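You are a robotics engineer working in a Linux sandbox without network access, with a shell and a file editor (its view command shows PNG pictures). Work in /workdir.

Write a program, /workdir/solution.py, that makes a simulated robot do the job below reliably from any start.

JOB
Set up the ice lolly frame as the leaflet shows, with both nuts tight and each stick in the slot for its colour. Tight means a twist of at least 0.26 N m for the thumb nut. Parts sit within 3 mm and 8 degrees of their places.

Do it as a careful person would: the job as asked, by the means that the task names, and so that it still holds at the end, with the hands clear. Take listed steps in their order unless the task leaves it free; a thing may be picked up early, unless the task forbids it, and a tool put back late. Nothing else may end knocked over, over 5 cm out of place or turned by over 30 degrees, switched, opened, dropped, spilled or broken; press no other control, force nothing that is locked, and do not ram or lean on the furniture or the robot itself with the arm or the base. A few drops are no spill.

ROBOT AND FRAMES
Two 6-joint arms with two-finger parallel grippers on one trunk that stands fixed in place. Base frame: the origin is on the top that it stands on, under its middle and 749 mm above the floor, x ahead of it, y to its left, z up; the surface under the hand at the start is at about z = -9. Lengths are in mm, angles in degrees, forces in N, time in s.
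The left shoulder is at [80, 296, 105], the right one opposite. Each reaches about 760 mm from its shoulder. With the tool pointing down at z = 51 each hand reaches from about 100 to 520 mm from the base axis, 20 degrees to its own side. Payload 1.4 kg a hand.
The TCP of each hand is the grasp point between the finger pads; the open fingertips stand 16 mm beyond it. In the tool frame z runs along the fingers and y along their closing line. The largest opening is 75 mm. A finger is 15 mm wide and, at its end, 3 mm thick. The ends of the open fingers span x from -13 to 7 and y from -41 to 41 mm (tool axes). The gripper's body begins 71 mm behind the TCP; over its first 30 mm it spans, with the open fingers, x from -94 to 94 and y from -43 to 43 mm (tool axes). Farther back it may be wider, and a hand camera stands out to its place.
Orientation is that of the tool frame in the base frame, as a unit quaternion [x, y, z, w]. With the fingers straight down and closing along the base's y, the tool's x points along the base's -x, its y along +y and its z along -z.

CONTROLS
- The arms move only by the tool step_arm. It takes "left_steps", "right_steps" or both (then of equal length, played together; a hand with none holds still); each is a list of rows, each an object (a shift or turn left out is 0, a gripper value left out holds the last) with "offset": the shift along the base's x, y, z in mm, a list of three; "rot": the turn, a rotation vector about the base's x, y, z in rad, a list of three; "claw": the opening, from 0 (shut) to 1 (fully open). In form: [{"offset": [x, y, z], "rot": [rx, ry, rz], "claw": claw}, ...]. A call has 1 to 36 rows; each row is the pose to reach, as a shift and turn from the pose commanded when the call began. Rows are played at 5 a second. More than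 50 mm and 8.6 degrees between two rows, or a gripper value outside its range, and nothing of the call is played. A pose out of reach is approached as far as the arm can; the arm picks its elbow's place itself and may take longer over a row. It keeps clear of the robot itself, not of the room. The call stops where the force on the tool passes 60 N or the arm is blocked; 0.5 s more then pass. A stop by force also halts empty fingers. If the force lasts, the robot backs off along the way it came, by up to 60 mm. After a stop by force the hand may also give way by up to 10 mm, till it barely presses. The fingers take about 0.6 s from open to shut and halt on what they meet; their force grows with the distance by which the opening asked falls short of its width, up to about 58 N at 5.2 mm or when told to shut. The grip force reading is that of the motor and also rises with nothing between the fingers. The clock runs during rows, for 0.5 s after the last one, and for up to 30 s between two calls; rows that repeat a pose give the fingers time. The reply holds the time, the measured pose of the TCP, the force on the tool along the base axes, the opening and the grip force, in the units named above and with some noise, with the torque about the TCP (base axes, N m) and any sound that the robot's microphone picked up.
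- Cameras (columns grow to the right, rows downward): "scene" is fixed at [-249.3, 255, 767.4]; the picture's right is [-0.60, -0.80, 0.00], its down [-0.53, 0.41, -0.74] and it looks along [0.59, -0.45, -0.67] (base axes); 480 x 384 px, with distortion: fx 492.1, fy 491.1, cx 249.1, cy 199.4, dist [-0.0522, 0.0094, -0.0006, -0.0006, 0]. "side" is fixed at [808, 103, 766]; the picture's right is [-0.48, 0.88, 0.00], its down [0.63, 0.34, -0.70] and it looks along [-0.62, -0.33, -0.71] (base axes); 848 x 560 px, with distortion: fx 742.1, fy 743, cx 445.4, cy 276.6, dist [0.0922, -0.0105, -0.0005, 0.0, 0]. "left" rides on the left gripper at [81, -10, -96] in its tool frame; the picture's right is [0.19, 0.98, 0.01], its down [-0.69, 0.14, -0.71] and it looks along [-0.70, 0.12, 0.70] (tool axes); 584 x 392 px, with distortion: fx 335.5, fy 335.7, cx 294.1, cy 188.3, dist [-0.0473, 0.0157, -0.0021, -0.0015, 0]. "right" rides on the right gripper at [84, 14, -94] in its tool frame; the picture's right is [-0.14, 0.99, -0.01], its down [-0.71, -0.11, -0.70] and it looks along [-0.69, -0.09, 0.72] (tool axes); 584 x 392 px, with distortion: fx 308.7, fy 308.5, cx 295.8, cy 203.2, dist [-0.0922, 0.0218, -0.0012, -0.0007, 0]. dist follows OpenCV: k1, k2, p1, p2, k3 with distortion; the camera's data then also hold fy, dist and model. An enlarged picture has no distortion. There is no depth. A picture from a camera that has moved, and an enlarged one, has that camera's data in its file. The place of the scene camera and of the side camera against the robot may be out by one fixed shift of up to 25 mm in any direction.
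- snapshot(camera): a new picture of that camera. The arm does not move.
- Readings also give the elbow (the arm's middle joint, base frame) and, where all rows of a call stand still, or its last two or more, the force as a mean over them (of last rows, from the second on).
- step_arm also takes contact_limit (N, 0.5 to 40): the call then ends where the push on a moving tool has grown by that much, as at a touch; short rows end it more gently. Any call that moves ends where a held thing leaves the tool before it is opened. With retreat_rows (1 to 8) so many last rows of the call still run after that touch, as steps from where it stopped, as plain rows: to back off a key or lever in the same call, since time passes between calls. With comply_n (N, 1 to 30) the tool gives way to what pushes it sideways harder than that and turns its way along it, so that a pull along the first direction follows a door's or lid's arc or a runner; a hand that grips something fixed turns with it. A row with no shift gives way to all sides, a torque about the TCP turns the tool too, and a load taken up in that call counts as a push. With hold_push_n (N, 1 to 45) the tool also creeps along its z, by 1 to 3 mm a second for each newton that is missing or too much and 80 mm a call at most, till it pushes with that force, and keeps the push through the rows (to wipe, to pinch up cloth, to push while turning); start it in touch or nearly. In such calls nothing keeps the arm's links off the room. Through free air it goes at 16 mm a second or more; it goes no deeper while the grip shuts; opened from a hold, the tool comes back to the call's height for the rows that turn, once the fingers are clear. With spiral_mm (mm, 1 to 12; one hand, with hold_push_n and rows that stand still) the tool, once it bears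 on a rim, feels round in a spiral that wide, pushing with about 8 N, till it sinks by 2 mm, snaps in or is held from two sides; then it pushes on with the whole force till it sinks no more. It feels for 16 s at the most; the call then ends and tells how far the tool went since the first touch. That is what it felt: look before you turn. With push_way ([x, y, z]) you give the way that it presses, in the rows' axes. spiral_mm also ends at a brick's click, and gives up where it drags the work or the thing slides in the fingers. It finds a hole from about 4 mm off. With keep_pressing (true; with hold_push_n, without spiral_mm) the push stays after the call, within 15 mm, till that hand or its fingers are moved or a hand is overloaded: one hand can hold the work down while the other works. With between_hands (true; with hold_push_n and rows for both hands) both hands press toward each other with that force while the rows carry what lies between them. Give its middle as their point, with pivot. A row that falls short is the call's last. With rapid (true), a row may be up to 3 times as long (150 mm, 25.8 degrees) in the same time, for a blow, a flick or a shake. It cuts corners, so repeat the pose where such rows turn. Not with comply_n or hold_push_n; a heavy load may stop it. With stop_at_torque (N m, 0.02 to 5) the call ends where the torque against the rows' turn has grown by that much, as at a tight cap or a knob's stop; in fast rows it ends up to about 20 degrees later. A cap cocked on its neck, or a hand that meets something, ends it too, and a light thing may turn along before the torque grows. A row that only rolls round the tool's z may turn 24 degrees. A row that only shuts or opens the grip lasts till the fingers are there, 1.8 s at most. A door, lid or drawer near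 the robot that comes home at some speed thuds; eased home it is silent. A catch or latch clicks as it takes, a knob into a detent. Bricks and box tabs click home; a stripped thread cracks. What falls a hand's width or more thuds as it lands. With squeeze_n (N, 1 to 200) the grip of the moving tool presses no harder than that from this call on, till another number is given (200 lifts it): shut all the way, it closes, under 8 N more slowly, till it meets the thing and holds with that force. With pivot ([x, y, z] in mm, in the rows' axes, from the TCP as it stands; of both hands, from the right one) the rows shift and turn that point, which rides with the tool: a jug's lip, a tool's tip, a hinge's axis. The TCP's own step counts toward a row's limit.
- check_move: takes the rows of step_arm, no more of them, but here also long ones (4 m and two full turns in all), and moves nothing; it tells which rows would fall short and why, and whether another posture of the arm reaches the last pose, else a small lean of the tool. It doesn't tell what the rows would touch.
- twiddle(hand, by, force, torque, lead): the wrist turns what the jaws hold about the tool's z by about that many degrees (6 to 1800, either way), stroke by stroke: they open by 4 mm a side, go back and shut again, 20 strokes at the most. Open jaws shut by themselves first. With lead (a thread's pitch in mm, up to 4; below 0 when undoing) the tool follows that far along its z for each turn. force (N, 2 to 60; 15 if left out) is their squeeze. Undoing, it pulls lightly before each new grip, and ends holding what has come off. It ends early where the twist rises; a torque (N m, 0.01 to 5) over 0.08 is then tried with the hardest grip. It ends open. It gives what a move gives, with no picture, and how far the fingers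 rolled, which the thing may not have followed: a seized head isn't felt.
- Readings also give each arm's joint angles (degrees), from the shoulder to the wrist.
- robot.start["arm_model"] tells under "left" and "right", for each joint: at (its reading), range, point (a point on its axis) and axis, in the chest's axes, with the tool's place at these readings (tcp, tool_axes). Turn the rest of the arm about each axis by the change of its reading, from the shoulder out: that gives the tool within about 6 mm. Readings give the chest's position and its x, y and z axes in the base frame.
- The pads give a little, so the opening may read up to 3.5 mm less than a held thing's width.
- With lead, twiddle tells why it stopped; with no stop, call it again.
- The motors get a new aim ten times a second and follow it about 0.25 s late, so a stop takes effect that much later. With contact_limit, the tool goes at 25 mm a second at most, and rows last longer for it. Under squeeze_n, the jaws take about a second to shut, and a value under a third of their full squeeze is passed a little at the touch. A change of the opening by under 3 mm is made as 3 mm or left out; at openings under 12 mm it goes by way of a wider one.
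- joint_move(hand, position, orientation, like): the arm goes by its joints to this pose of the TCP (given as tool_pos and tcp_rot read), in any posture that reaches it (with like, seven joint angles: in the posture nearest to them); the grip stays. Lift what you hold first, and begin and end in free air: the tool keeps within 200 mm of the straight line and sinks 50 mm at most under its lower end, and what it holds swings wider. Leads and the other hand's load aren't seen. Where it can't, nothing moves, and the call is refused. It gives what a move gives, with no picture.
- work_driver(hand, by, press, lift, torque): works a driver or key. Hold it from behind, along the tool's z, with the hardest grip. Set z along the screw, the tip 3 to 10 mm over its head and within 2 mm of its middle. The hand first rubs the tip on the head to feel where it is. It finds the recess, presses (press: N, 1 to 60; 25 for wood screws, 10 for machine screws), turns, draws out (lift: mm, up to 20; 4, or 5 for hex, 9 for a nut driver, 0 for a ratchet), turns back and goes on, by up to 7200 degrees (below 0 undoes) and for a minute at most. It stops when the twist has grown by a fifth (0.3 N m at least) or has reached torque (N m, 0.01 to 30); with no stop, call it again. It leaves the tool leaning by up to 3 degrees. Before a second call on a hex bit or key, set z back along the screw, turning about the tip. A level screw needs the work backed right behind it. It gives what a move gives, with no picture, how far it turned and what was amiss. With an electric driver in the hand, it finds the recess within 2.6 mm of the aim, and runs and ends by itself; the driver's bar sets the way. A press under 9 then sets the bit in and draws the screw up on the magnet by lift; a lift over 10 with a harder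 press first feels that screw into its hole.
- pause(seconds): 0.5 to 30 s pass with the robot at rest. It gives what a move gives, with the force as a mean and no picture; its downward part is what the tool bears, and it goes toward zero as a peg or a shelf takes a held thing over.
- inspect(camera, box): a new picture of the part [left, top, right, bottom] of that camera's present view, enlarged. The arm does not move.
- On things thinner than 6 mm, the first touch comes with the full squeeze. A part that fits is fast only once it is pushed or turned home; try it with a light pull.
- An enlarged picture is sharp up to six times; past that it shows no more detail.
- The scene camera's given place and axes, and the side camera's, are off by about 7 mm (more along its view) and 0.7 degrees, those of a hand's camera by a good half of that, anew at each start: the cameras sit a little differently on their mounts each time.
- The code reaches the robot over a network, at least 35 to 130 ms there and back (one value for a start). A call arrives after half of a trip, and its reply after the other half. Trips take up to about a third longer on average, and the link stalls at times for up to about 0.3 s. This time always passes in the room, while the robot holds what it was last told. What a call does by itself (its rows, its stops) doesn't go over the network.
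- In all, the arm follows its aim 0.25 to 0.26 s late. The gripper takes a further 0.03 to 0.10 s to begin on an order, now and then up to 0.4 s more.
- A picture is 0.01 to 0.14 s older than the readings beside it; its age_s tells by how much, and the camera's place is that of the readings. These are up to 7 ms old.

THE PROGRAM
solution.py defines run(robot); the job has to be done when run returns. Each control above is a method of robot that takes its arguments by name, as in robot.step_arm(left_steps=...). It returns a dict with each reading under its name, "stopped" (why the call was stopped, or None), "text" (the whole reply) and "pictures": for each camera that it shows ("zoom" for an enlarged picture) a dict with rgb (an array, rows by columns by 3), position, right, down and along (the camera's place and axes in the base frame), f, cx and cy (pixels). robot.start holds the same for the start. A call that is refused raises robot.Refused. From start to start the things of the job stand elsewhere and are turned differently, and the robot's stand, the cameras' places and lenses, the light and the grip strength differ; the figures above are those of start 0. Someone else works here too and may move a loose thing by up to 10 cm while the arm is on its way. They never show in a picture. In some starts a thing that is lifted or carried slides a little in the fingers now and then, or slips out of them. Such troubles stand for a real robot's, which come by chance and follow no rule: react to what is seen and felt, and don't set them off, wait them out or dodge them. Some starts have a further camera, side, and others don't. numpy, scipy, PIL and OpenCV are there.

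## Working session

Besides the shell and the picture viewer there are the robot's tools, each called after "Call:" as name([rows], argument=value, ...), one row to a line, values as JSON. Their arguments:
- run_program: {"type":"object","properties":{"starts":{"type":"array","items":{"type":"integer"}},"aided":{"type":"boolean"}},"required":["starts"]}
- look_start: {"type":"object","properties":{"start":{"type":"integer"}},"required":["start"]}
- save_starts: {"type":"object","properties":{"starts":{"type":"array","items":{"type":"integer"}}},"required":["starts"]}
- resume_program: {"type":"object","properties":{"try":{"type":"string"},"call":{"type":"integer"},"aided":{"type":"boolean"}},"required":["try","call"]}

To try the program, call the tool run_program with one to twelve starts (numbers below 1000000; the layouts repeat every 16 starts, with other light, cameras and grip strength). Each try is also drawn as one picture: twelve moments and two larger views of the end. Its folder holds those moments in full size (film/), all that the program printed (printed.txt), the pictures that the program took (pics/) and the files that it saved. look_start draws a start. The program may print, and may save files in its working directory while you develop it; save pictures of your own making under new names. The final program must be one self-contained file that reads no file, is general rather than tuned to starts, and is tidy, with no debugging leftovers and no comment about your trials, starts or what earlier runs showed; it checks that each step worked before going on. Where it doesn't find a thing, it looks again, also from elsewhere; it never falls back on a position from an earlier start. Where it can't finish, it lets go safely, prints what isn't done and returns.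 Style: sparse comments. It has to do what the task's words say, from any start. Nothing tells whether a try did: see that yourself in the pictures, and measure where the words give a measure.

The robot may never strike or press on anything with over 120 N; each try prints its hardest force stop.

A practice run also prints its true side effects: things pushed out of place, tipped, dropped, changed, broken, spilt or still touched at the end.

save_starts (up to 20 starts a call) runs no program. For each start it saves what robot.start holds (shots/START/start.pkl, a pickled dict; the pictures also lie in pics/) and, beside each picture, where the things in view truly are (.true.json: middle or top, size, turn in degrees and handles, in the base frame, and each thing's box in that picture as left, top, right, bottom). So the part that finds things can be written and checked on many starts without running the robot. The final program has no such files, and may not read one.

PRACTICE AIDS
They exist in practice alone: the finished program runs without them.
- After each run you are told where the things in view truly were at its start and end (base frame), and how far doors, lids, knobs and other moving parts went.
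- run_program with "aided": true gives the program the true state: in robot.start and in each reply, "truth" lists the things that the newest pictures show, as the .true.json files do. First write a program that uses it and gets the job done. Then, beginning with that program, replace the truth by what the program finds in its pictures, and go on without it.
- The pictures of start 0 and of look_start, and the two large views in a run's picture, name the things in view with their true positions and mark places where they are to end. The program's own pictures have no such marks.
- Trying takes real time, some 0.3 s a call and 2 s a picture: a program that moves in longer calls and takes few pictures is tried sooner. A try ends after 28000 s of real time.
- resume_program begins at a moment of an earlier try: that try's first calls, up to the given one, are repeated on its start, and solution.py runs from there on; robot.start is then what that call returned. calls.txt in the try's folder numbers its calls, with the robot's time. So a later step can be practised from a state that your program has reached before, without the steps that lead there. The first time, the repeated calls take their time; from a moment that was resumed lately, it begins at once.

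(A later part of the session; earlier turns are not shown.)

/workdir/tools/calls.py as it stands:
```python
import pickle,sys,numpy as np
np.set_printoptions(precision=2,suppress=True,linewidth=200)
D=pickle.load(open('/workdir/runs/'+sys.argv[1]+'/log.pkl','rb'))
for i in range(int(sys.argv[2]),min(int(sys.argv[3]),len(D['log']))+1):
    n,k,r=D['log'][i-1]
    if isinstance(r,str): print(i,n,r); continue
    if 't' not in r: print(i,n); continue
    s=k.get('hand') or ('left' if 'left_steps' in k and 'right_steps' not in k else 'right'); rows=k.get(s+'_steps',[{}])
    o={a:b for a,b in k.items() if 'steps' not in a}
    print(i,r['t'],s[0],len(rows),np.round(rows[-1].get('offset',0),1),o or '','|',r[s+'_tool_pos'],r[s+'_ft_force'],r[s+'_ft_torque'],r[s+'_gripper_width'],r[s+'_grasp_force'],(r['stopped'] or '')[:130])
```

```bash
cd /workdir && cat src/a_geom.py src/b_arm.py
```

```text
"""Sets up the ice lolly frame: rack, moulds, cover, thumb nuts, then the sticks as the leaflet shows.

Lengths are in mm and angles in degrees. Poses are 4 x 4 matrices in a frame that has the base's x and y
and the table top at z = 0. Each arm is calibrated against the parts with its own hand camera.
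"""
from collections import Counter, namedtuple
from functools import cached_property
from itertools import combinations, product
from operator import itemgetter

import cv2
import numpy as np
from numpy.linalg import inv, norm
from scipy.ndimage import gaussian_filter1d, maximum_filter
from scipy.spatial import ConvexHull
from scipy.spatial.transform import Rotation

# Nominal sizes of the kit; its common scale is measured.
POST_X, POST_TOP, RACK_Z, MOULD_Z, COVER_Z, COVER_TOP, STICK_Z = 143, 114.4, 64, 14, 91, 101, 39
NUT_Z, PITCH = 107.6, 1.25
PLACES = 42 * (np.arange(6) - 2.5)
HUES = {"red": 2, "yellow": 46, "green": 138, "blue": 222}
COLOURS = ("red", "yellow", "green")
PLATES = ("rack", "cover")
# Shares of a part's outline that a picture has to bear out.
SEEN, GLIMPSED = 0.62, 0.47
first = itemgetter(0)


class Trouble(Exception):
    """A step did not work."""


class Hopeless(Trouble):
    """A step did not work, and trying it again will not help."""


class Lost(Trouble):
    def __init__(self, thing):
        super().__init__(f"the {thing} is not where it should be")
        self.thing = thing


# ---------------------------------------------------------------- geometry

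def frame(shift=(0, 0, 0), turn=(0, 0, 0)):
    shift, turn = np.broadcast_arrays(np.array(shift, float), np.radians(turn))
    pose = np.tile(np.eye(4), shift.shape[:-1] + (1, 1))
    pose[..., :3, :3] = Rotation.from_rotvec(turn.reshape(-1, 3).copy()).as_matrix().reshape(shift.shape + (3,))
    pose[..., :3, 3] = shift
    return pose


def twist(x):
    return frame(x[..., :3], x[..., 3:])


def untwist(pose):
    turn = Rotation.from_matrix(pose[..., :3, :3].reshape(-1, 3, 3)).as_rotvec(degrees=True)
    return np.concatenate([pose[..., :3, 3], turn.reshape(pose.shape[:-2] + (3,))], -1)


def spin(angle):
    return frame(turn=np.multiply.outer(angle, (0, 0, 1)))


def up(height):
    return frame(np.multiply.outer(height, (0, 0, 1)))


def carry(pose, points):
    return np.asarray(points) @ pose[..., :3, :3].swapaxes(-1, -2) + pose[..., None, :3, 3]


def heading(vector):
    return np.degrees(np.arctan2(vector[..., 1], vector[..., 0]))


def lean(pose):
    return np.degrees(np.arccos(np.clip(pose[2, 2], -1, 1)))


def between(a, b, step, turn=6):
    """Poses along the straight way from a to b, without a."""
    shift, rot = b[:3, 3] - a[:3, 3], untwist(inv(a) @ b)[3:]
    n = int(max(norm(shift) / step, norm(rot) / turn)) + 1
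    part = np.arange(1, n + 1)[:, None] / n
    return frame(part * shift) @ a @ frame(turn=part * rot)


# Edge samples are rows of: point, tangent, how far the visible edge may lie from it.

def line(a, b, slack, step=4.0):
    a, b = np.array(a, float), np.array(b, float)
    n = max(3, int(norm(b - a) / step))
    part = (np.arange(n)[:, None] + 0.7) / (n + 0.4)
    return np.c_[a + part * (b - a), np.tile([*(b - a) / norm(b - a), slack], (n, 1))]


def ring(x, z, radius, slack=0.05):
    a = np.linspace(0, 2 * np.pi, int(16 + radius), endpoint=False)
    return np.c_[x + radius * np.cos(a), radius * np.sin(a), z + 0 * a, -np.sin(a), np.cos(a), 0 * a, slack + 0 * a]


def oblong(x, z, a, b, slack=0.05, step=2.5):
    corners = [(x - a, -b, z), (x + a, -b, z), (x + a, b, z), (x - a, b, z)]
    return np.vstack([line(corners[i - 1], corners[i], slack, step) for i in range(4)])


class Solid:
    """A convex body."""

    def __init__(self, corners, edges=()):
        self.corners = np.array(corners, float)
        self.planes = np.unique(ConvexHull(self.corners).equations.round(5), axis=0)
        self.fixed = np.vstack([np.zeros((0, 7)), *edges])

    def edges(self, eye):
        return self.fixed

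    def distance(self, points):
        return (points @ self.planes[:, :3].T + self.planes[:, 3]).max(-1)

    def hides(self, eye, points, grow):
        outside = self.planes[:, :3] @ eye + self.planes[:, 3] - grow
        rate = (points - eye) @ self.planes[:, :3].T + 1e-9
        cross = -outside / rate
        return np.where(rate < 0, cross, 0).max(-1) < np.where(rate > 0, cross, 1).min(-1)


def block(a, b, z0, z1, slack=None, step=4.0, x=0):
    corners = list(product((x - a, x + a), (-b, b), (z0, z1)))
    if slack is None:
        return Solid(corners)
    edges = [oblong(x, z1, a, b, slack, step), oblong(x, z0, a, b, slack + 0.5, 2.5 * step)]
    if z1 - z0 > 15:
        edges += [line(low, high, slack, step) for low, high in zip(corners[::2], corners[1::2])]
    return Solid(corners, edges)


class Round(Solid):
    def __init__(self, z0, z1, r0, r1=None, x=0, rims=(0.3, 0.05), slack=0.05):
        self.x, self.slack, self.ends = x, slack, ((z0, r0), (z1, r1 or r0))
        angles = np.linspace(0, 2 * np.pi, 16, endpoint=False)
        super().__init__([(x + r * np.cos(a), r * np.sin(a), z) for z, r in self.ends for a in angles],
                         [ring(x, z, r, rim) for (z, r), rim in zip(self.ends, rims) if rim])

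    def edges(self, eye):
        (z0, r0), (z1, r1) = self.ends
        away = eye[:2] - (self.x, 0)
        cosine = (r0 + (r1 - r0) * (eye[2] - z0) / (z1 - z0)) / norm(away)
        if z1 - z0 < 6 or abs(cosine) > 0.95:
            return self.fixed
        sides = np.arctan2(away[1], away[0]) + np.arccos(cosine) * np.array([-1, 1])
        return np.vstack([self.fixed] + [line(*[(self.x + r * np.cos(a), r * np.sin(a), z) for z, r in self.ends],
                                              self.slack, 2.5) for a in sides])


class Rounded(Solid):
    """A block with rounded edges, of which only the skyline shows."""

    def __init__(self, a, b, z0, z1, radius):
        core = np.array(list(product((radius - a, a - radius), (radius - b, b - radius), (z0 + radius, z1 - radius))))
        ways = np.array([way for way in product((-1, 0, 1), repeat=3) if any(way)])
        bulges = radius * ways / norm(ways, axis=1, keepdims=True)
        outward = np.sign(core - core.mean(0))
        super().__init__([c + bulge for c, out in zip(core, outward) for bulge in bulges if (bulge * out >= 0).all()])
        lines = [(line(core[i], core[i | bit], 0.05, 2), outward[i] + outward[i | bit])
                 for i in range(8) for bit in (1, 2, 4) if not i & bit]
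        self.radius, self.spines = radius, np.vstack([samples for samples, _ in lines])
        self.outward = np.vstack([np.tile(out, (len(samples), 1)) for samples, out in lines])

    def edges(self, eye):
        normals = np.cross(self.spines[:, 3:6], self.spines[:, :3] - eye)
        normals *= np.sign((normals * self.outward).sum(1, keepdims=True)) / norm(normals, axis=1, keepdims=True)
        edges = np.c_[self.spines[:, :3] + self.radius * normals, self.spines[:, 3:]]
        return edges[(normals * self.outward >= 0).all(1)]


PAGE = frame(turn=(60, 0, 0))
PLAN_VIEW = PAGE @ frame((151.2, 69.2, 0))
PLAN_SCALE = 0.289


def page_lines():
    ends = [((u, 12.5, 0), (u, 275, 0)) for u in (-201, -100.6, 0, 100.6, 201)]
    ends += [((-201, w, 0), (201, w, 0)) for w in (12.5, 143.7, 275, 306.5)]
    ends += [((u, 5, 0), (u, 306, 0)) for u in (-210, 210)]
    plan = [line(*carry(PLAN_VIEW, [(-45, w, 0), (45, w, 0)]), 0.8) for w in (-10, 10)]
    return plan + [line(*carry(PAGE, pair), 0.8, 8) for pair in ends]


POST_HOLES = [ring(x, 10, 4.65) for x in (-POST_X, POST_X)]
SHAPES = {
    "stand": ([block(156, 34, 0, 8, 0.5, 5)] + [solid for x in (-POST_X, POST_X) for solid in (
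        Round(8, 64, 8, x=x), Round(64, 100, 3.9, x=x, rims=()), Round(100, 113.4, 4, x=x, rims=(0.2, 0.3), slack=0.1))], []),
    "rack": ([block(155.9, 23.9, 0, 10, 0.2)], POST_HOLES + [ring(x, 10, 16.25, 0.1) for x in PLACES]),
    "cover": ([block(156, 24, 0, 10, 0.05)] + [block(5, 2.5, 5, 19, x=x) for x in PLACES[2:4]],
              POST_HOLES + [oblong(x, 10, 7, 3.5) for x in PLACES[[0, 1, 4, 5]]]),
    "mould": ([Round(0, 60, 12.55, 15.5, rims=(), slack=0.15), Round(60, 63, 19.26, rims=(0.3, 0.2)), Round(63, 77, 16.5)],
              [ring(0, 77, 13.3)]),
    "nut": ([Round(4, 15.85, 13.5, rims=(0.6, 0.05), slack=0.4)], [ring(0, 15.85, 4.3)]),
    "stick": ([Rounded(5, 1.5, 4, 63, 0.2), Rounded(13, 7, 62, 65, 1), Rounded(7, 3, 63, 100, 1.9), block(2.7, 0.8, 0, 4)],
              [oblong(0, 0, 2.7, 0.8, 0.15, 1)]),
    "holder": ([block(104, 16, 0, 36), block(104, 24, 0, 6)], []),
    "leaflet": ([Solid([(x, y, z) for x in (-210, 210) for y, z in ((0, 0), (153.3, 265.5), (190, 0))])], page_lines()),
}

ANY_WAY, TWO_WAYS = np.arange(0, 360, 10), np.array([0, 180])
# The ways a part can lie on a level surface, each with the turns in which it looks different.
RESTS = {
    "stand": [(frame(), np.arange(0, 180, 4))],
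    "rack": [(frame(), np.arange(0, 180, 4))],
    "cover": [(frame(), np.arange(0, 180, 4))],
    "mould": [(frame(), [0]), (frame((-42, 0, 12.5), (0, 83.6, 0)), ANY_WAY)],
    "nut": [(frame(), [0]), (frame((-10, 0, 13.5), (0, 90, 0)), ANY_WAY[::2])],
    "stick": [(frame((-60, 0, 1.5), (0, 85.2, 0)) @ spin(90), ANY_WAY), (frame((-60, 0, 5), (0, 83, 0)), ANY_WAY)],
}


class Thing:
    """A part. Its seat is its pose on its base: a hand, the stand, or None for the table. Its source is where it was gripped."""

    def __init__(self, kind, pose, colour=None):
        self.kind, self.colour, self.base, self.seat, self.source = kind, colour, None, pose, pose
        self.solids, self.marks = SHAPES[kind]

    @property
    def pose(self):
        return self.base.pose @ self.seat if self.base else self.seat

    @pose.setter
    def pose(self, pose):
        self.seat = inv(self.base.pose) @ pose if self.base else pose

    def rest_on(self, base):
        self.base, self.pose = base, self.pose

    def __str__(self):
        return f"{self.colour} {self.kind}" if self.colour else self.kind


# Cross-sections of a finger: tool z, its far edge in tool x, its thickness.
FINGER = ((16, -6, 3), (-5, -24, 7), (-25, -41, 12), (-40, -54, 18), (-56, -97, 26), (-65, -97, 26))


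def finger_corners(width, side, sections):
    return [(x, side * (width / 2 + y), z) for z, far, thick in sections for x in (far, 7) for y in (0, thick)]


def hand_solids(width):
    fingers = [Solid(finger_corners(width, side, part)) for side in (-1, 1) for part in (FINGER[:4], FINGER[3:])]
    return fingers + [block(53, max(45, width / 2 + 28), -95, -62, x=-45)]


def hand_balls(width, camera):
    """The hand's surface as rows of centre and radius, in the tool frame."""
    heights, fars, thicks = np.array(FINGER[::-1]).T
    balls = []
    for z in (16, 12, 8, 3, -3, -10, -18, -27, -36, -46, -56):
        far, thick = np.interp(z, heights, fars), np.interp(z, heights, thicks)
        xs = np.linspace(far, 7, int((7 - far) / (6 if z > 0 else 11)) + 1)
        for side in (-1, 1):
            balls += [(x, side * (width / 2 + thick), z, 0) for x in xs] + [(x, side * width / 2, z, 0) for x in (far, 7)]
    balls += [(x, y, -77, 15) for x in np.linspace(-85, -5, 5) for y in (-34, -11, 11, 34)]
    balls += [(-44, 0, z, 42) for z in (-120, -170)]
    balls += [(*camera + (9, 0, -9), 21), (camera[0] / 2, camera[1] / 2, camera[2] - 14, 14)]
    return np.array(balls)


# ---------------------------------------------------------------- arms

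JOINTS = [0, 1, 3, 4, 5, 6]
TOUCH = 11
# Spread of the arm's errors: joint zeros, sag, play by direction, play by load, camera, base, five links.
SPREAD = np.array([[1, 1, 1, 3, 3, 3], [0.01, 0.15, 0.15, 0.7, 0.7, 0.7], [0.04] * 6, [0.001, 0.03, 0.001, 0.1, 0.1, 0.1],
                   [3, 3, 3, 0.3, 0.3, 0.3], [7, 4, 9, 0.5, 1, 0.3]] + [[0.4, 0.4, 0.4, 0.08, 0.08, 0.08]] * 5).ravel()


class Arm:
    def __init__(self, robot, side):
        self.robot, self.side = robot, side
        start = robot.start
        model, chest = start["arm_model"][side], np.array(start["chest position"])
        self.zero, self.limits = np.array(model["at"])[JOINTS], np.array(model["range"])[JOINTS].T
        self.points = np.array(model["point"])[JOINTS] + chest
        axes = np.array(model["axis"])[JOINTS]
        self.axes = axes / norm(axes, axis=1, keepdims=True)
        self.tool_zero = axes_frame(model["tcp"] + chest, model["tool_axes"])
        self.errors = np.zeros(SPREAD.size)
        self.calibrated = False
        self.q, self.play = self.zero.copy(), np.zeros(6)
        self.held = self.held_width = self.gripped = None
        self.read(start)
        self.aim, self.doubt = self.q.copy(), 0
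        self.lens = robot.snapshot(camera=side)["pictures"][side]
        self.mount = inv(self.chain(self.q)[0]) @ picture_pose(self.lens)

    def chain(self, q, links=None):
        """Tool pose, joint axes and joint points for one posture or many."""
        turns = frame(turn=(q - self.zero)[..., None] * self.axes)
        if links is not None:
            turns = twist(links) @ turns
        turns[..., :3, 3] += self.points - (turns[..., :3, :3] @ self.points[..., None])[..., 0]
        for i in range(1, 6):
            turns[..., i, :, :] = turns[..., i - 1, :, :] @ turns[..., i, :, :]
        axes, points = ((turns[..., :3, :3] @ v[..., None])[..., 0] for v in (self.axes, self.points))
        return turns[..., 5, :, :] @ self.tool_zero, axes, points + turns[..., :3, 3]

    def loads(self, q):
        """Rough gravity torque at each joint, in N m."""
        tool, axes, points = self.chain(q)
        centres = (points + np.roll(points, -1, -2)) / 2
        centres[..., 5, :] = carry(tool, [(-30, 0, -95)])[..., 0, :]
        weights = np.triu(np.tile([0, 15, 10, 4.5, 4, 8], (6, 1))) / 1000
        moments = weights @ centres - weights.sum(1)[:, None] * points
        return (np.cross(moments, (0, 0, -1)) * axes).sum(-1)

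    def true_chain(self, q, play=0, errors=None):
        e = (self.errors if errors is None else errors).reshape(-1, 6)
        load = self.loads(q)
        return self.chain(q + e[0] + e[1] * load + e[2] * play + e[3] * np.tanh(load / 0.05), e[5:])

    def eye(self, errors=None):
        return self.mount @ twist((self.errors if errors is None else errors)[24:30])

    @property
    def pose(self):
        return self.true_chain(self.q, self.play)[0]

    def solve(self, poses, q=None, chain=None, rounds=14):
        """Joint angles for tool poses, and how far they stay within their limits."""
        chain = chain or self.true_chain
        if q is None:
            q = np.zeros(poses.shape[:-2] + (6,)) + (0, 15, 70, 65, 90, 0)
            q[..., 0] = heading(carry(poses, [(-44, 0, -165)])[..., 0, :] - self.points[0]) * np.sign(self.axes[0, 2])
            tool, axes, _ = chain(q)
            sense = np.sign((axes[..., 5, :] * tool[..., :3, 2]).sum(-1))
            q[..., 5] = sense * heading((inv(tool) @ poses)[..., :3, 0])
        for _ in range(rounds):
            tool, axes, points = chain(q)
            miss = np.concatenate([(poses - tool)[..., :3, 3] / 5, untwist(poses @ inv(tool))[..., 3:]], -1)
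            slope = np.concatenate([np.radians(np.cross(axes, tool[..., None, :3, 3] - points)) / 5, axes], -1)
            step = np.linalg.solve(slope @ slope.swapaxes(-1, -2) + 1e-4 * np.eye(6), slope @ miss[..., None])[..., 0]
            q = q + step / np.maximum(1, abs(step).max(-1, keepdims=True) / 25)
            if abs(miss).max() < 0.01:
                break
        q[..., 5] = (q[..., 5] + 180) % 360 - 180
        room = np.minimum(q - self.limits[0], self.limits[1] - q).min(-1)
        return q, np.where(norm(miss, axis=-1) < 0.1, room, -99)

    def read(self, reply):
        self.reply = reply  #D
        angles = np.array(reply[f"{self.side}_joint angles"])[JOINTS]
        turn = Rotation.from_quat(reply[f"{self.side}_tcp_rot"]).as_rotvec(degrees=True)
        pose = frame(reply[f"{self.side}_tool_pos"], turn)
        pose = pose @ frame(turn=untwist(inv(pose) @ self.chain(angles)[0])[3:] / 2)
        self.reach(self.solve(pose, angles, self.chain)[0])
        self.width = reply[f"{self.side}_gripper_width"]
        self.squeezing = reply[f"{self.side}_grasp_force"] > 5 or self.width < 3
        self.force, self.torque = reply[f"{self.side}_ft_force"][2], reply[f"{self.side}_ft_torque"][2]

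    def reach(self, q):
        self.play = np.clip(self.play + (q - self.q) / 0.15, -1, 1)
        self.q = q

    def run(self, path, width=None, **options):
        """Plays joint postures as rows; tells whether a limit on force or torque ended them early."""
        path = np.atleast_2d(path)
        widths = np.broadcast_to(width, len(path))
        for done in range(0, len(path), 36):
            part, origin = path[done:done + 36], self.chain(self.aim)[0]
            rows = []
            for pose, opening in zip(self.chain(part)[0], widths[done:]):
                row = {"offset": (pose - origin)[:3, 3].tolist(), "rot": np.radians(untwist(pose @ inv(origin))[3:]).tolist()}
                rows.append(row if opening is None else dict(row, claw=float(np.clip(opening / 75, 0, 1))))
            try:
                reply = self.robot.step_arm(**{f"{self.side}_steps": rows}, **options)
            except self.robot.Refused as refusal:
                raise Trouble(f"a move was refused ({refusal})") from refusal
            short = "out of reach" in reply["text"]
            if not reply["stopped"]:
                for q in part[:-1]:
                    self.reach(np.where(abs(q - part[-1]) > 0.5, q, self.q))
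            self.read(reply)
            self.aim = part[-1]
            if reply["stopped"] or short:
                self.aim, self.doubt = self.q.copy(), self.doubt + 0.5
            note("OUT OF REACH", self.pose[:3, 3]) if short else 0  #D
            note("stopped", self.side, reply["stopped"]) if reply["stopped"] else 0  #D
            if self.held and (self.width < 0.5 * self.held_width or "left the tool" in str(reply["stopped"])):
                raise Lost(self.release(None))
            if reply["stopped"]:
                if options.keys() & {"contact_limit", "stop_at_torque"}:
                    return True
                raise Trouble(f"the {self.side} arm was {reply['stopped']}")
        return False

    def trim(self):
        """A stop leaves the commanded pose a little uncertain; where free moves end tells it again."""
        self.doubt /= 1 + self.doubt
        self.aim = self.aim + self.doubt * (self.q - self.aim)

    def release(self, base):
        thing, self.held = self.held, None
        thing.rest_on(base)
        return thing

    def sweep(self, a, b, step=32, turn=7.5):
        """Postures from a to b, without a, close enough to be rows."""
        tools = self.chain(np.linspace(a, b, 9))[0]
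        moves = untwist(inv(tools[:-1]) @ tools[1:])
        n = int(8 * max(norm(moves[:, :3], axis=1).max() / step, norm(moves[:, 3:], axis=1).max() / turn)) + 1
        return np.linspace(a, b, n + 1)[1:]

    def follow(self, poses, width=None, **options):
        path, room = self.solve(poses, np.tile(self.aim, (len(poses), 1)))
        if room.min() < -2:
            raise Trouble(f"the {self.side} arm does not reach")
        return self.run(np.clip(path, *self.limits), width, **options)

    def glide(self, pose, step=8, width=None, **options):
        return self.follow(between(self.true_chain(self.aim)[0], pose, step), width, **options)

    def approach(self, pose):
        """Glides to a pose with care. A stop that does not recur on the spot was only the joints' friction."""
        last = up(-1000)
        while self.glide(pose, 5, contact_limit=TOUCH):
            if norm((self.pose - last)[:3, 3]) < 2:
                raise Trouble(f"the {self.side} hand met something")
            last = self.pose

    def settle(self, pose, points, within, tries, height_weight=0.4):
        """Comes down to a pose afresh until the given points of the tool lie where it puts them."""
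        lag = np.zeros(6)
        for attempt in range(tries):
            miss = (carry(pose, points) - carry(self.pose, points)) * (1, 1, height_weight)
            if norm(miss, axis=1).max() < within * (1 + attempt / tries):
                break
            lag += np.clip(untwist(inv(self.pose) @ self.true_chain(self.aim)[0]), -3, 3)
            self.follow(up(np.array([1.5, 0])) @ pose @ twist(lag / (attempt + 3)))
        note("   settle", attempt, (carry(pose, points) - carry(self.pose, points)).ravel())  #D

    def jaws(self, width, force=200):
        self.run([self.aim] * 3, width, squeeze_n=force)

    def look(self, points=None, zoom=5.5):
        """An undistorted picture of the whole view, or one enlarged around the points."""
        size = np.array(self.lens["rgb"].shape[1::-1])
        middle, half = size / 2, size / 2
        if points is not None:
            local = carry(inv(self.pose @ self.eye()), points)
            flat = np.clip(local[:, :2] / np.maximum(local[:, 2:], 10), -1.2, 1.2)
            flat *= 1 + self.lens.get("dist", [0])[0] * (flat ** 2).sum(1, keepdims=True)
            pixels = np.clip(flat * self.lens["f"] + (self.lens["cx"], self.lens["cy"]), 0, size)
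            half = half * np.clip(((np.ptp(pixels, axis=0) + 24) / size).max(), 1 / zoom, 1)
            middle = np.clip((pixels.min(0) + pixels.max(0)) / 2, half, size - half)
        box = np.round([*middle - half, *middle + half]).astype(int).tolist()
        return View(self.robot.inspect(camera=self.side, box=box)["pictures"]["zoom"], self)


def axes_frame(position, axes):
    return frame(position, Rotation.from_matrix(np.array(axes).T).as_rotvec(degrees=True))


def picture_pose(picture):
    return axes_frame(picture["position"], [picture[axis] for axis in ("right", "down", "along")])
```

```bash
cd /workdir && cat src/d_motion.py src/e_survey.py
```

```text
# ---------------------------------------------------------------- free motion

TRUNK = [Round(0, 80, 60), Solid([(x + dx, dy, z) for x, z in ((-10, 80), (-110, 500)) for dx in (-35, 35) for dy in (-30, 30)])]
ARM_FOOT = [block(38, 102, 0, 20), Round(20, 150, 48)]
PARKED = np.array([-50.0, -30, 95, 80, 90, 0])


class Mover:
    """Moves the arms clear of the things, the robot and each other."""

    def __init__(self, world, arms):
        self.world, self.arms = world, arms
        self.postures = world.random.uniform((-115, -45, 35, 25, 35, -112), (115, 55, 150, 85, 145, 112), (9000, 6))
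        self.visited, self.blanks = {arm: [arm.q] for arm in arms}, {}

    def skin(self, thing):
        points = np.vstack([part for solid in thing.solids for part in (solid.corners[::2], solid.fixed[::3, :3])])
        return points * self.world.scale

    def balls(self, arm, width):
        balls = hand_balls(width, arm.mount[:3, 3])
        if thing := arm.held:
            balls = np.vstack([balls, np.pad(carry(thing.seat, self.skin(thing)), ((0, 0), (0, 1)))])
        return balls

    def gaps(self, points, radii, ignore):
        """For each set of balls, the least distance to the things and to the robot's fixed parts."""
        radii = np.broadcast_to(radii, points.shape[:-1])
        gaps = np.full(radii.shape, 30.0)
        bodies = [(self.world.placing(t), t.solids) for t in self.world.things if t not in ignore]
        bodies += [(np.eye(4), TRUNK)] + [(frame((*a.points[0, :2], 0)), ARM_FOOT) for a in self.arms]
        for placing, solids in bodies:
            corners = carry(placing, np.vstack([solid.corners for solid in solids]))
            near = np.maximum(corners.min(0) - points, points - corners.max(0)).max(-1) < radii + 30
            local = carry(inv(placing), points[near])
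            gaps[near] = np.minimum(gaps[near], np.min([solid.distance(local) for solid in solids], 0) - radii[near])
        return gaps.min(1)

    def clearance(self, arm, q, balls, ignore=()):
        """For each posture, the least distance from the balls to anything but the table."""
        tools, _, joints = arm.true_chain(q)
        points, radii = carry(tools, balls[:, :3]), balls[:, 3]
        gaps = self.gaps(points, radii, [arm.held, *ignore])
        other = next(a for a in self.arms if a is not arm)
        tool, _, bends = other.true_chain(other.q)
        limbs = [(joints[:, 1:2], joints[:, 2:3], 38), (bends[1], bends[2], 60), (bends[2], bends[3], 70),
                 (bends[3], tool[:3, 3], 110)]
        for a, b, radius in limbs:
            part = np.clip(((points - a) * (b - a)).sum(-1, keepdims=True) / ((b - a) ** 2).sum(-1, keepdims=True), 0, 1)
            gaps = np.minimum(gaps, (norm(points - a - part * (b - a), axis=-1) - radius - radii).min(1))
        return gaps

    def headroom(self, arm, q, balls):
        """Height of the lowest ball, and the distance kept from the row of leaning leaflets."""
        points = carry(arm.true_chain(q)[0], balls[:, :3])
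        leaflets = self.world.all("leaflet")
        local = carry(inv(leaflets[0].pose if leaflets else frame((320, 0, 0), (0, 0, -90))), points)
        beside = np.clip(abs(local[..., 0]) - 300, 0, 80) * bool(leaflets)
        ahead = 0.5 * local[..., 2] - 0.87 * (local[..., 1] + beside)
        return (points[..., 2] - balls[:, 3]).min(-1), (ahead - balls[:, 3]).min(-1)

    def lookouts(self, arm):
        """Postures that are well above everything."""
        height, ahead = self.headroom(arm, self.postures, self.balls(arm, arm.width)[::-3])
        return self.postures[(height > (150 if arm.calibrated else 170)) & (ahead > 20)]

    def route(self, arm, goal, width):
        balls = self.balls(arm, max(arm.width, width or 0))
        ends = np.array([arm.aim, goal])
        wanted = np.minimum((14, 120, 10), np.min([self.clearance(arm, ends, balls), *self.headroom(arm, ends, balls)], 1) - 2)

        def free(a, b):
            path = arm.sweep(a, b, 10, 3)
            return (np.min([self.clearance(arm, path, balls), *self.headroom(arm, path, balls)], 1) > wanted).all()

        if free(*ends):
            return [goal]
        for spread in (8, 16, 30):
            shifts = self.world.random.normal(size=(40, 6)) * spread * (0.3, 1, 1, 1, 1, 0.6) + spread * np.array([0, -1, 0, -1, 0, 0])
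            for shift in shifts[np.argsort(norm(shifts, axis=1))]:
                for stops in (ends.mean(0)[None] + shift, ends + shift):
                    stops = [ends[0], *np.clip(stops, arm.limits[0] + 2, arm.limits[1] - 2), goal]
                    if all(free(a, b) for a, b in zip(stops, stops[1:])):
                        return stops[1:]
        raise Trouble(f"no free way for the {arm.side} arm")

    def travel(self, arm, goal, width=None):
        stops = [arm.aim, *self.route(arm, goal, width)]
        pace = (22, 5.5) if arm.held else (32, 7.5)
        path = np.vstack([arm.aim] + [arm.sweep(a, b, *pace) for a, b in zip(stops, stops[1:])])
        eased = np.vstack([0.7 * path[0] + 0.3 * path[1], path[1:-1], 0.3 * path[-2] + 0.7 * goal, goal])
        arm.run(eased, width)
        if abs(arm.q - goal).max() > 4:
            note("short", arm.q, goal, arm.reply["text"][:200])  #D
            arm.aim, arm.doubt = arm.q.copy(), 3
            raise Trouble(f"the {arm.side} arm fell short")
        arm.trim()

    def draw_back(self, arm):
        """Lifts the hand and draws it toward its own shoulder."""
        folded = np.array([arm.q[0], -20, 95, 72, 90, arm.q[5]])
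        arm.run(arm.sweep(arm.aim, folded, 20), 0)
        self.blanks[arm] = arm.look()

    def park(self, arm):
        if abs(arm.aim - PARKED).max() > 1:
            self.travel(arm, PARKED)

    def make_way(self, arm):
        self.park(next(a for a in self.arms if a is not arm))

    def vantage(self, arm, points, weights=1.0, novelty=0.3):
        """Goes where the camera shows most of the points, from a new side if it can, and looks."""
        postures, blank = self.lookouts(arm), self.blanks[arm]
        some = self.world.random.permutation(len(points))[:150]
        points, weights = points[some], np.broadcast_to(weights, len(points))[some]
        cameras = arm.true_chain(postures)[0] @ arm.eye()
        local = carry(inv(cameras), points)
        pixels, distance = blank.project(carry(blank.pose, local))[0], norm(local, axis=-1)
        seen = blank.inside(pixels, 12) & blank.at(blank.clear, pixels)
        steep = (cameras[:, None, 2, 3] - points[:, 2]) / distance
        worth = seen * np.minimum(1, 380 / distance) ** 2 * np.minimum(1, steep / 0.65) ** 2
        apart = norm((postures[:, None] - self.visited[arm]) / (40, 30, 30, 20, 25, 60), axis=-1)
        marks = worth @ weights / max((worth @ weights).max(), 1e-6) + novelty * np.minimum(apart.min(1) / 3, 1)
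        marks -= abs(postures - arm.q).max(1) / 1500 + (apart.min(1) < 0.3)
        best = postures[np.argsort(-marks)[:60]]
        best = best[self.clearance(arm, best, self.balls(arm, arm.width)) > 25]
        if not len(best):
            raise Trouble(f"the {arm.side} arm has nowhere to look from")
        self.visited[arm].append(best[0])
        self.travel(arm, best[0], None if arm.held else 0)
        return arm.look()


# ---------------------------------------------------------------- finding the parts

KIT = [("mould", None, 6), ("nut", None, 2)] + [("stick", colour, 2) for colour in COLOURS]


def on_table(shift, yaw, height=0.01):
    return (*np.broadcast_to(shift, 2), height, 0.01, 0.01, yaw)


def level(thing):
    """Stands a thing squarely on the table if it nearly is; tells whether it is."""
    if flat := lean(thing.pose) < (3 if thing.kind in ("mould", "nut") else 1.5) and thing.pose[2, 3] < 3:
        thing.pose = frame(thing.pose[:3, 3] * (1, 1, 0), (0, 0, heading(thing.pose[:3, 0])))
    return flat


def table_grid(centre, radius, step):
    steps = np.arange(-radius, radius + 1, step)
    return np.stack(np.meshgrid(centre[0] + steps, centre[1] + steps, 0), -1)[:, :, 0]


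class Survey:
    def __init__(self, world, mover):
        self.world, self.mover = world, mover

    def forget(self):
        self.world.things, self.world.scale = [], 1.0
        for arm in self.mover.arms:
            arm.errors, arm.calibrated = 0 * SPREAD, False

    def blue_bar(self, view):
        """Pose and length of the longest blue bar on the table."""
        mask = np.uint8((view.paint["blue"] > 0.5) & view.clear)
        bars = [(0, None)]
        for contour in cv2.findContours(mask, cv2.RETR_EXTERNAL, cv2.CHAIN_APPROX_NONE)[0]:
            (x, y), (a, b), angle = cv2.minAreaRect(np.float32(view.on_level(contour[:, 0], 8)[:, :2]))
            if 35 < min(a, b) < 85 and 110 < max(a, b) < 430 and norm(view.pose[:2, 3] - (x, y)) < 420 and len(contour) > 150:
                bars.append((max(a, b), frame((x, y, 0), (0, 0, (angle + 90 * (a < b)) % 180 - 180))))
        return max(bars, key=lambda bar: bar[0])

    def find_rack(self):
        """Scans the table for the rack and starts the calibration of the arm that saw it."""
        for spot in [(x, y) for x in (220, 350) for y in (-190, 190, -20, 20, -430, 430)]:
            arm = min(self.mover.arms, key=lambda a: norm(a.points[0, :2] - spot))
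            self.mover.make_way(arm)
            points = table_grid(spot, 160, 40).reshape(-1, 3) * (0.5, 1, 1) + (spot[0] / 2, 0, 0)
            for _ in range(3):
                view = self.mover.vantage(arm, points, novelty=0.1)
                length, pose = self.blue_bar(view)
                note("blue bar", length)  #D
                if pose is None:
                    break
                points = carry(pose, oblong(0, 0, 210, 45, step=30)[:, :3])
                ends = view.project(carry(pose, [(end * (length / 2 + 10), 0, 8) for end in (-1, 1)]))[0]
                shown = view.inside(ends) & view.at(view.clear, ends)
                if length > 200 and shown.any():
                    self.world.things = [Thing("rack", pose @ frame((shown @ (-1, 1) * (length / 2 - 156), 0, 0)))]
                    calibration = Calibration(self.world, arm, anchored=False)
                    if calibration.add(view) and calibration.add(self.mover.vantage(arm, points)):
                        return calibration
                    self.forget()
        raise Trouble("the rack was not found")

    def study(self, calibration, points, count, novelty=0.5):
        for _ in range(2 * count + 5):
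            if calibration.add(self.mover.vantage(calibration.arm, points, novelty=novelty)):
                count -= 1
            else:
                points = points + 0.3 * (self.world.things[0].pose[:3, 3] - points.mean(0))
            if count == 0:
                return
        raise Trouble(f"the {calibration.arm.side} arm could not be calibrated")

    def find_large(self, calibration, kind, guess):
        world = self.world
        for spread in (30, 30, 60, 60, 100, 100):
            thing = Thing(kind, guess)
            views = sorted(calibration.views, key=lambda view: -len(world.outline(view, thing)))[:5]
            world.fit(views[:3], thing, on_table(spread, 4 + spread / 10))
            world.things.append(thing)
            for least in (0.52, 0.54 if kind == "stand" else 0.7):
                quality = world.fit_around(views, thing, on_table((8, 4), 1.5))
                note("large", kind, quality, untwist(thing.pose))  #D
                if quality < least:
                    break
                calibration.polish()
            else:
                return thing
            world.things.remove(thing)
            calibration.polish()
            self.study(calibration, carry(guess, oblong(0, 20, 150 + spread, 30 + spread, step=30)[:, :3]), 1)
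        raise Trouble(f"the {kind} was not found")

    def find_round(self, views, kind, grid, least):
        """Upright moulds or nuts that are not known yet, best first."""
        world, found = self.world, []
        for spot in world.spots(views, kind, None, grid)[:24]:
            taken = [t for t in world.things + [t for _, t in found] if t.kind in ("mould", "nut")]
            if all(norm(t.pose[:2, 3] - spot[:2]) > 22 for t in taken):
                thing = Thing(kind, frame(spot))
                quality = world.fit(world.best_views(views, thing, 3), thing, on_table(3, 0.01))
                note("round", kind, quality, thing.pose[:2, 3]) if quality > 0.45 else 0  #D
                if quality > least:
                    found.append((quality, thing))
        return [thing for _, thing in sorted(found, key=lambda pair: -pair[0])]

    def find_sticks(self, views, grid):
        """The six sticks in a row, with their holder."""
        world = self.world
        spots = [(colour, spot) for colour in COLOURS for spot in world.spots(views, "stick", colour, grid)[:6]]
        evenly = 34 * world.scale * (np.arange(6) - 2.5)
        for (_, a), (_, b) in combinations(spots, 2):
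            colours, places = zip(*(min(spots, key=lambda s: norm(s[1] - place)) for place in np.linspace(a, b, 6)))
            holder = Thing("holder", frame(np.mean(places, 0), (0, 0, heading(evenly @ places))))
            poses = holder.pose @ frame([(x, 0, 6 * world.scale) for x in evenly], (0, 0, 90))
            if abs(poses[:, :3, 3] - places).max() > 13 or sorted(colours) != sorted(COLOURS * 2):
                continue
            sticks, qualities = [Thing("stick", pose, colour) for pose, colour in zip(poses, colours)], []
            world.things += [holder, *sticks]
            for stick in sticks:
                qualities.append(world.fit(world.best_views(views, stick, 4), stick, (2.5, 2.5, 0.01, 1, 1, 4)))
                note("stick", stick, qualities[-1], untwist(stick.pose))  #D
            if np.mean(qualities) > GLIMPSED:
                feet = np.array([stick.pose[:3, 3] * (1, 1, 0) for stick in sticks])
                holder.pose = frame(feet.mean(0), (0, 0, heading(evenly @ feet)))
                return
            del world.things[-7:]

    def find_small(self, calibration):
        world, stand = self.world, self.world.all("stand")[0]
        grid = table_grid(stand.pose[:3, 3] - (70, 0, 0), 480, 4)
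        cells = grid[::10, ::10].reshape(-1, 3)
        along, across, _ = carry(inv(stand.pose), cells).T
        weights = (np.exp(-((abs(along) - 270) / 130) ** 2) + 0.03) * (across < 160) * (cells[:, 0] > 0)
        cells, weights = cells[weights > 0] + (0, 0, 30), weights[weights > 0]
        for look in range(20):
            view = self.mover.vantage(calibration.arm, cells, weights, novelty=0.25)
            calibration.add(view)
            pixels, depth = view.project(cells)
            weights = weights * np.where(view.inside(pixels, 15) & view.at(view.clear, pixels) & (depth < 520), 0.4, 1)
            if look < 5 or look % 2 == 0:
                continue
            if not world.all("stick"):
                self.find_sticks(calibration.views, grid)
            for kind, _, count in KIT[:2]:
                if missing := count - len(world.all(kind)):
                    world.things += self.find_round(calibration.views, kind, grid, 0.6 - look / 200)[:missing]
            calibration.polish()
            if len(world.all("mould") + world.all("nut") + world.all("stick")) == 14:
                return
        raise Trouble("not all moulds, nuts and sticks were found")

    def explore(self):
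        world = self.world
        calibration = self.find_rack()
        rack = world.things[0]
        self.study(calibration, carry(rack.pose, oblong(0, 0, 190, 45, step=30)[:, :3]), 2, 0.25)
        self.study(calibration, carry(rack.pose, table_grid((0, 100), 150, 30).reshape(-1, 3)), 3)
        leaflet = self.find_large(calibration, "leaflet", rack.pose @ frame((0, 265, 0)))
        stand = self.find_large(calibration, "stand", leaflet.pose @ frame((0, -150, 0)))
        self.find_large(calibration, "cover", leaflet.pose @ frame((0, -55, 0)))
        self.study(calibration, world.corners(stand)[::4], 4, 0.8)
        calibration.arm.calibrated = True
        self.find_small(calibration)
        return calibration.arm

    def calibrate(self, arm):
        """Calibrates the second arm against the things whose places are known."""
        calibration = Calibration(self.world, arm, anchored=True)
        points = np.vstack([self.world.corners(thing)[::8] for thing in calibration.landmarks() if thing.kind != "leaflet"])
        self.study(calibration, self.world.corners(self.world.all("stand")[0])[::4], 3, 0.2)
        self.study(calibration, points, 8, 1.2)
        calibration.polish()
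        arm.calibrated = True

    def close_views(self, arm, thing, count):
        views = []
        for _ in range(count):
            corners = self.world.corners(thing)
            self.mover.vantage(arm, corners[::3], novelty=0.5)
            views.append(arm.look(np.vstack([corners - 10, corners + 10])))
        return views

    def measure_stand(self, arm):
        stand, views = self.world.all("stand")[0], []
        level(stand)
        before = stand.pose  #D
        for x in (-POST_X, POST_X) * 2:
            end = carry(self.world.placing(stand), list(product((0.6 * x, 1.1 * x), (-34, 34), (0, 60, POST_TOP))))
            self.mover.vantage(arm, end)
            views.append(arm.look(end))
        quality = self.world.fit(views, stand, on_table(3, 1.5))
        note("   measured", quality, untwist(inv(before) @ stand.pose), stand.sd)  #D
        if quality < GLIMPSED:
            self.find_again(arm, stand)

    def perches(self):
        """Places above the table where a fallen part may come to lie."""
        stand, holder = self.world.all("stand")[0], self.world.all("holder")[0]
        kinds = {thing.kind for thing in self.world.things if thing.base is stand}
        tops = [COVER_TOP] if "cover" in kinds else [z for kind, z in (("rack", RACK_Z + 10), ("mould", COVER_Z)) if kind in kinds]
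        return np.vstack([carry(self.world.placing(stand), [(x, 0, z) for x in range(-120, 121, 60) for z in (8, *tops)]),
                          carry(self.world.placing(holder), [(x, 0, 36) for x in (-90, -30, 30, 90)])])

    def find_again(self, arm, thing):
        """Looks for a part that was moved or dropped: nearby and as it stood, then farther and lying any way."""
        world, last, views = self.world, thing.pose, []
        centre, rests = world.middle(thing), world.rests(thing.kind)
        anyhow = np.vstack([spin(np.array(turns)) @ rest for rest, (_, turns) in zip(rests, RESTS[thing.kind])])
        as_before = spin(heading(last[:3, 0]))[None] @ rests[0]
        for radius, attitudes, least in ((120, as_before, 0.75), (120, anyhow, 0.7), (240, anyhow, SEEN), (420, anyhow, SEEN)):
            thing.pose = up(-1000)
            places = np.vstack([table_grid(centre, radius, 60).reshape(-1, 3), self.perches()])
            places, weights = places[(norm(places[:, :2] - centre[:2], axis=1) < radius + 20) & (places[:, 2] >= 0)], 1.0
            guesses = []
            for _ in range(2 + radius // 200):
                view = self.mover.vantage(arm, places, weights)
                pixels, depth = view.project(places)
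                seen = view.inside(pixels, -20) & view.at(view.clear, pixels) & (depth < 600)
                views, weights = views + [view], weights * np.where(seen, 0.3, 1)
                guesses += world.scan(view, thing.kind, places[seen | (len(attitudes) == 1)], attitudes)[:5]
            found = []
            for thing.pose in guesses:
                quality = world.fit(views[-4:], thing, (4, 4, 3, 2, 2, 4), frame(world.middle(thing)))
                if quality > 0.45 and self.is_new(thing):
                    found.append((quality, thing.pose))
            note("again", thing, radius, len(guesses), [round(float(f[0]), 2) for f in found])  #D
            for _, thing.pose in sorted(found, key=first, reverse=True)[:1 + (len(attitudes) > 1)]:
                close = self.close_views(arm, thing, 2) + views[-2:] * (thing.kind in PLATES)
                quality = world.fit_around(close, thing, (3, 3, 3, 4, 4, 4))
                note("   close", quality, untwist(thing.pose))  #D
                truth(thing)  #D
                if quality > least - 0.08 * (thing.kind == "stand") and self.is_new(thing):
                    if level(thing):
                        world.fit(close, thing, on_table(2, 1))
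                    return
        thing.pose = last
        raise Hopeless(f"the {thing} was not found again")

    def is_seated(self, views, thing, seat):
        """Tells whether the views show a part in its seat; if so, it counts as part of the stand."""
        stand = self.world.all("stand")[0]
        thing.rest_on(None)
        thing.pose = place = stand.pose @ seat
        middle = self.world.middle(thing)
        quality = self.world.fit(views, thing, (1.2, 1.2, 1, 0.7, 0.7, 3 * (thing.kind == "stick") + 0.3), frame(middle))
        miss = untwist(frame(-middle) @ thing.pose @ inv(place) @ frame(middle))
        note("   seated", quality, miss)  #D
        truth(thing)  #D
        thing.pose = place
        if seated := quality > SEEN and abs(miss[:3]).max() < 3 and norm(miss[3:]) < 8:
            thing.rest_on(stand)
        return seated

    def is_new(self, thing):
        """Tells whether a find lies in the open and is not a part that is known already."""
        middle = self.world.middle(thing)
        if self.world.hidden(np.array([0, middle[1], 400]), middle[None], self.world.all("leaflet"), 0).any():
            return False
        return all(t is thing or norm(self.world.middle(t) - middle) > 14 for t in self.world.all(thing.kind))

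    def read_leaflet(self, arm):
        """The sticks' colours from left to right, out of the leaflet's view from above."""
        plan = self.world.all("leaflet")[0].pose @ PLAN_VIEW
        around = carry(plan, oblong(0, 0, 55, 25, step=20)[:, :3])
        patches = carry(plan, [[(x + dx, dy, 0) for dx in (-3, -1, 1, 3) for dy in (-2, -1, 0, 1, 2)] for x in PLAN_SCALE * PLACES])
        for _ in range(5):
            self.mover.vantage(arm, around)
            view = arm.look(around)
            votes = np.array([view.at(view.paint[colour], view.project(patches)[0]).mean(1) for colour in COLOURS])
            order = [COLOURS[i] for i in votes.argmax(0)]
            note("leaflet", order, votes.max(0))  #D
            if sorted(order) == sorted(COLOURS * 2) and (votes.max(0) > np.maximum(0.15, 0.75 * votes.sum(0))).all():
                return order
        raise Trouble("the leaflet could not be read")
```

```bash
cd /workdir && ls runs | tail -14; R=$(ls -d runs/027*106*); echo $R; python3 tools/calls.py $(basename $R) 212 228 | cut -c1-260; cat tools/n.sh; grep -n "" $R/printed.txt | sed -n '/pick mould/,$p' | cut -c1-200 | head -90
```

```text
023_start62
024_start62
025_start62
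026_start61
027_start100
027_start101
027_start102
027_start103
027_start104
027_start106
027_start107
027_start110
027_start34
027_start57
runs/027_start106
212 378.2 r 6 [ 0.3  0.  40. ]  | [326.7, -177.6, 136.7] [-0.4, -0.3, -1.9] [0.01, -0.03, 0.01] 47.1 0.1 
213 inspect
214 383.6 r 14 [ 69.2 305.  -18.5]  | [396.5, 127.3, 118.6] [4.4, 6.2, 2.7] [-0.04, 0.06, 0.08] 47.1 0.0 
215 inspect
216 385.1 r 4 [  0.8  -0.8 -16.5] {'contact_limit': 11} | [396.0, 126.5, 102.1] [3.4, 2.8, 0.7] [0.0, 0.03, 0.06] 47.1 0.0 
217 inspect
218 386.7 r 4 [  0.2   0.6 -16.1] {'contact_limit': 11} | [395.9, 126.6, 85.3] [2.4, 3.3, 1.0] [-0.03, 0.05, 0.02] 47.1 0.1 
219 inspect
220 387.9 r 2 [0.1 0.4 0.3]  | [396.8, 126.8, 86.0] [-1.1, -0.6, -0.6] [-0.01, 0.02, 0.05] 47.1 0.0 
221 390.7 r 3 [0. 0. 0.] {'squeeze_n': 30} | [397.3, 127.2, 85.6] [1.4, 0.1, 0.1] [-0.01, -0.01, -0.02] 0.0 45.4 
222 392.1 r 3 [0. 0. 0.] {'squeeze_n': 200} | [397.1, 127.4, 85.5] [-0.1, -0.2, -1.1] [-0.01, -0.03, -0.03] 13.0 0.0 
223 394.1 r 7 [ 0.1 -0.3 45. ]  | [398.2, 126.6, 133.0] [-2.9, -4.3, -1.8] [0.0, -0.02, 0.0] 13.0 0.1 
224 397.2 r 12 [  76.7 -130.2   79.8]  | [474.3, -3.4, 210.1] [2.7, 3.4, 2.4] [0.01, -0.01, -0.01] 0.0 45.7 
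225 inspect
226 399.2 r 6 [-77.1   3.5  12.8]  | [397.7, 0.3, 223.2] [3.0, 3.2, 3.2] [-0.05, 0.05, -0.08] 0.0 45.1 
227 inspect
228 403.6 r 16 [-154.9   48.   -26.9]  | [244.0, 47.0, 198.1] [0.1, -1.2, -1.6] [0.0, -0.05, 0.03] 0.0 45.1 
#!/bin/bash
# n.sh RUN from to : notes between calls, without the survey chatter
awk -v a=${2:-0} -v b=${3:-99999} '$1+0>=a && $1+0<=b && $1 ~ /^[0-9]+$/' /workdir/runs/$1/notes.txt | grep -v "calib view\|round \|  at \|  cal \|CHECKP" | sed -E 's/  +/ /g; s/\[ /[/g; s/ \]/]/g; s/stand \[\(.*//' | cut -c1-${4:-170}
```

```bash
cd /workdir && tools/n.sh 027_start106 96 135 200; echo; tools/n.sh 027_start106 212 260 200;  python3 tools/calls.py 027_start106 100 110 | cut -c1-260; ls runs/027_start106 | head -30; grep -n "^221\|^107\|^106" runs/027_start106/calls.txt | cut -c1-700
```

```text
98 seated 0.97 [0.13 0.23 -0.14 -0.1 0.26 -0.]
98 TRUE lolly mould [335.0, -303.0, 52.0] -84.00 tilt 0 [12.0, 92.0] off [3.7 2. -2.9] 
98 STEP Step(kind='mould', colour=None, x=np.float64(63.0), z=14, entry=74) [0.0, 0.4, 0.0, 0.33, 0.0, 0.42, 0.0, 0.38, 0.0, 0.35]
98 pick mould right [127.33 37.82 0. -0. 0. -7.9] tilt 20.00
100 sight mould 0.93 [0.56 0.18 -0.2 0. -0. -0.]
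102 sight mould 0.90 [0.04 -0.5 -0.44 -0. 0. -0.]
104 sight mould 0.90 [-0.42 0.3 0.15 -0. -0. -0.]
105 settle 1 [0.85 0.09 -0.99 0.88 0.09 -1.02]
106 shut 32.40 [-0.18 -0.12 -0.32 0. -0.03 0.1] [0.19 0.02 0.52 0.05 0.02 -0.01]
107 stopped right stopped in row 7 (right hand): the held thing left the tool; the commanded pose is now the measured one
107 TROUBLE Lost the mould is not where it should be
120 measured 0.60 [0.92 0.57 -0. 0. -0. -0.38] [0.03 0.03 0.01 0.01 0.01 0.01]
126 seated 0.12 [-0.84 -1.18 -0.41 -0.25 0.41 0.]
126 TRUE lolly mould [335.0, -303.0, 52.0] -84.00 tilt 0 [12.0, 92.0] off [6.6 -39.1 -1.9] 
130 again mould 120 8 []
134 again mould 120 10 [0.65, 0.64, 0.64]

213 seated 0.95 [0.3 0.87 0.1 -0.19 0.3 -0.]
213 TRUE lolly mould [329.0, -174.0, 52.0] -93.00 tilt 0 [12.0, 92.0] off [3.4 2.4 -2.4] 
213 STEP Step(kind='mould', colour=None, x=np.float64(-63.0), z=14, entry=74) [0.0, 0.34, 0.0, 0.0]
213 pick mould right [397.96 125.07 0. -0. -0. 8.04] tilt 30.00
215 sight mould 0.94 [0.75 -1.01 -2.56 -0. 0. 0.]
217 sight mould 0.86 [0.34 0.45 0. 0. 0. -0.]
219 sight mould 0.90 [-0.24 0.18 -0.16 -0. -0. 0.]
220 settle 1 [0.02 0.55 0.43 0.02 0.58 0.38]
221 shut 0.00 [0.25 -0.45 0.79 -0.17 -0.24 -0.08] [0.12 0.47 -0.09 -0.01 -0.01 -0.02]
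221 TROUBLE Lost the mould is not where it should be
227 again mould 120 3 []
231 again mould 120 10 [0.62, 0.62, 0.62, 0.62]
237 close 0.82 [435.99 101.41 11.53 -20.34 82.99 16.93]
237 TRUE lolly mould [475.0, 122.0, 14.0] 115.00 tilt 84 [-9.0, 37.0] off [2. 2.4 -3.] 
237 STEP Step(kind='mould', colour=None, x=np.float64(-63.0), z=14, entry=74) [0.0, 0.0, 0.0, 0.0]
237 TROUBLE Hopeless the mould cannot be taken up where it lies
237 Traceback (most recent call last):
240 real 587.49 cpu 119.10
100 inspect
101 204.1 r 4 [  0.4   0.2 -18.8] {'contact_limit': 11} | [123.3, 41.0, 102.8] [-0.1, 1.4, 1.6] [-0.01, 0.0, 0.02] 47.1 0.1 
102 inspect
103 205.7 r 4 [ -0.2  -0.4 -16.5] {'contact_limit': 11} | [122.9, 41.0, 86.5] [-0.1, 0.4, 2.5] [-0.05, 0.03, 0.03] 47.1 0.1 
104 inspect
105 206.9 r 2 [ 0.   0.2 -0.2]  | [122.9, 40.9, 86.6] [-0.1, 0.8, 0.7] [-0.03, 0.0, 0.02] 47.1 0.1 
106 208.7 r 3 [0. 0. 0.] {'squeeze_n': 30} | [123.8, 41.0, 85.9] [-0.5, -0.5, 0.3] [0.05, 0.02, -0.01] 32.4 25.8 
107 210.9 r 7 [ 0.4 -0.2 45. ]  | [123.9, 41.4, 128.8] [-0.3, -0.2, -0.8] [-0.03, 0.02, 0.0] 19.5 0.2 stopped in row 7 (right hand): the held thing left the tool; the commanded pose is now the measured one
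108 212.8 r 7 [ 0.4 -0.2 45. ]  | [123.9, 40.6, 174.5] [1.2, -2.0, -4.0] [0.08, 0.04, 0.08] 0.0 24.3 
109 215.7 r 11 [ 186.4 -144.7   29.8]  | [309.0, -102.3, 203.1] [0.6, 1.1, -1.1] [0.01, -0.06, -0.09] 0.0 23.9 
110 inspect
calls.txt
film
film.png
log.pkl
notes.txt
pics
printed.txt
solution.py
state_163.pkl
state_187.pkl
state_213.pkl
state_45.pkl
state_74.pkl
state_98.pkl
106:106 208.7 s step_arm
107:107 210.9 s step_arm
221:221 390.7 s step_arm
```

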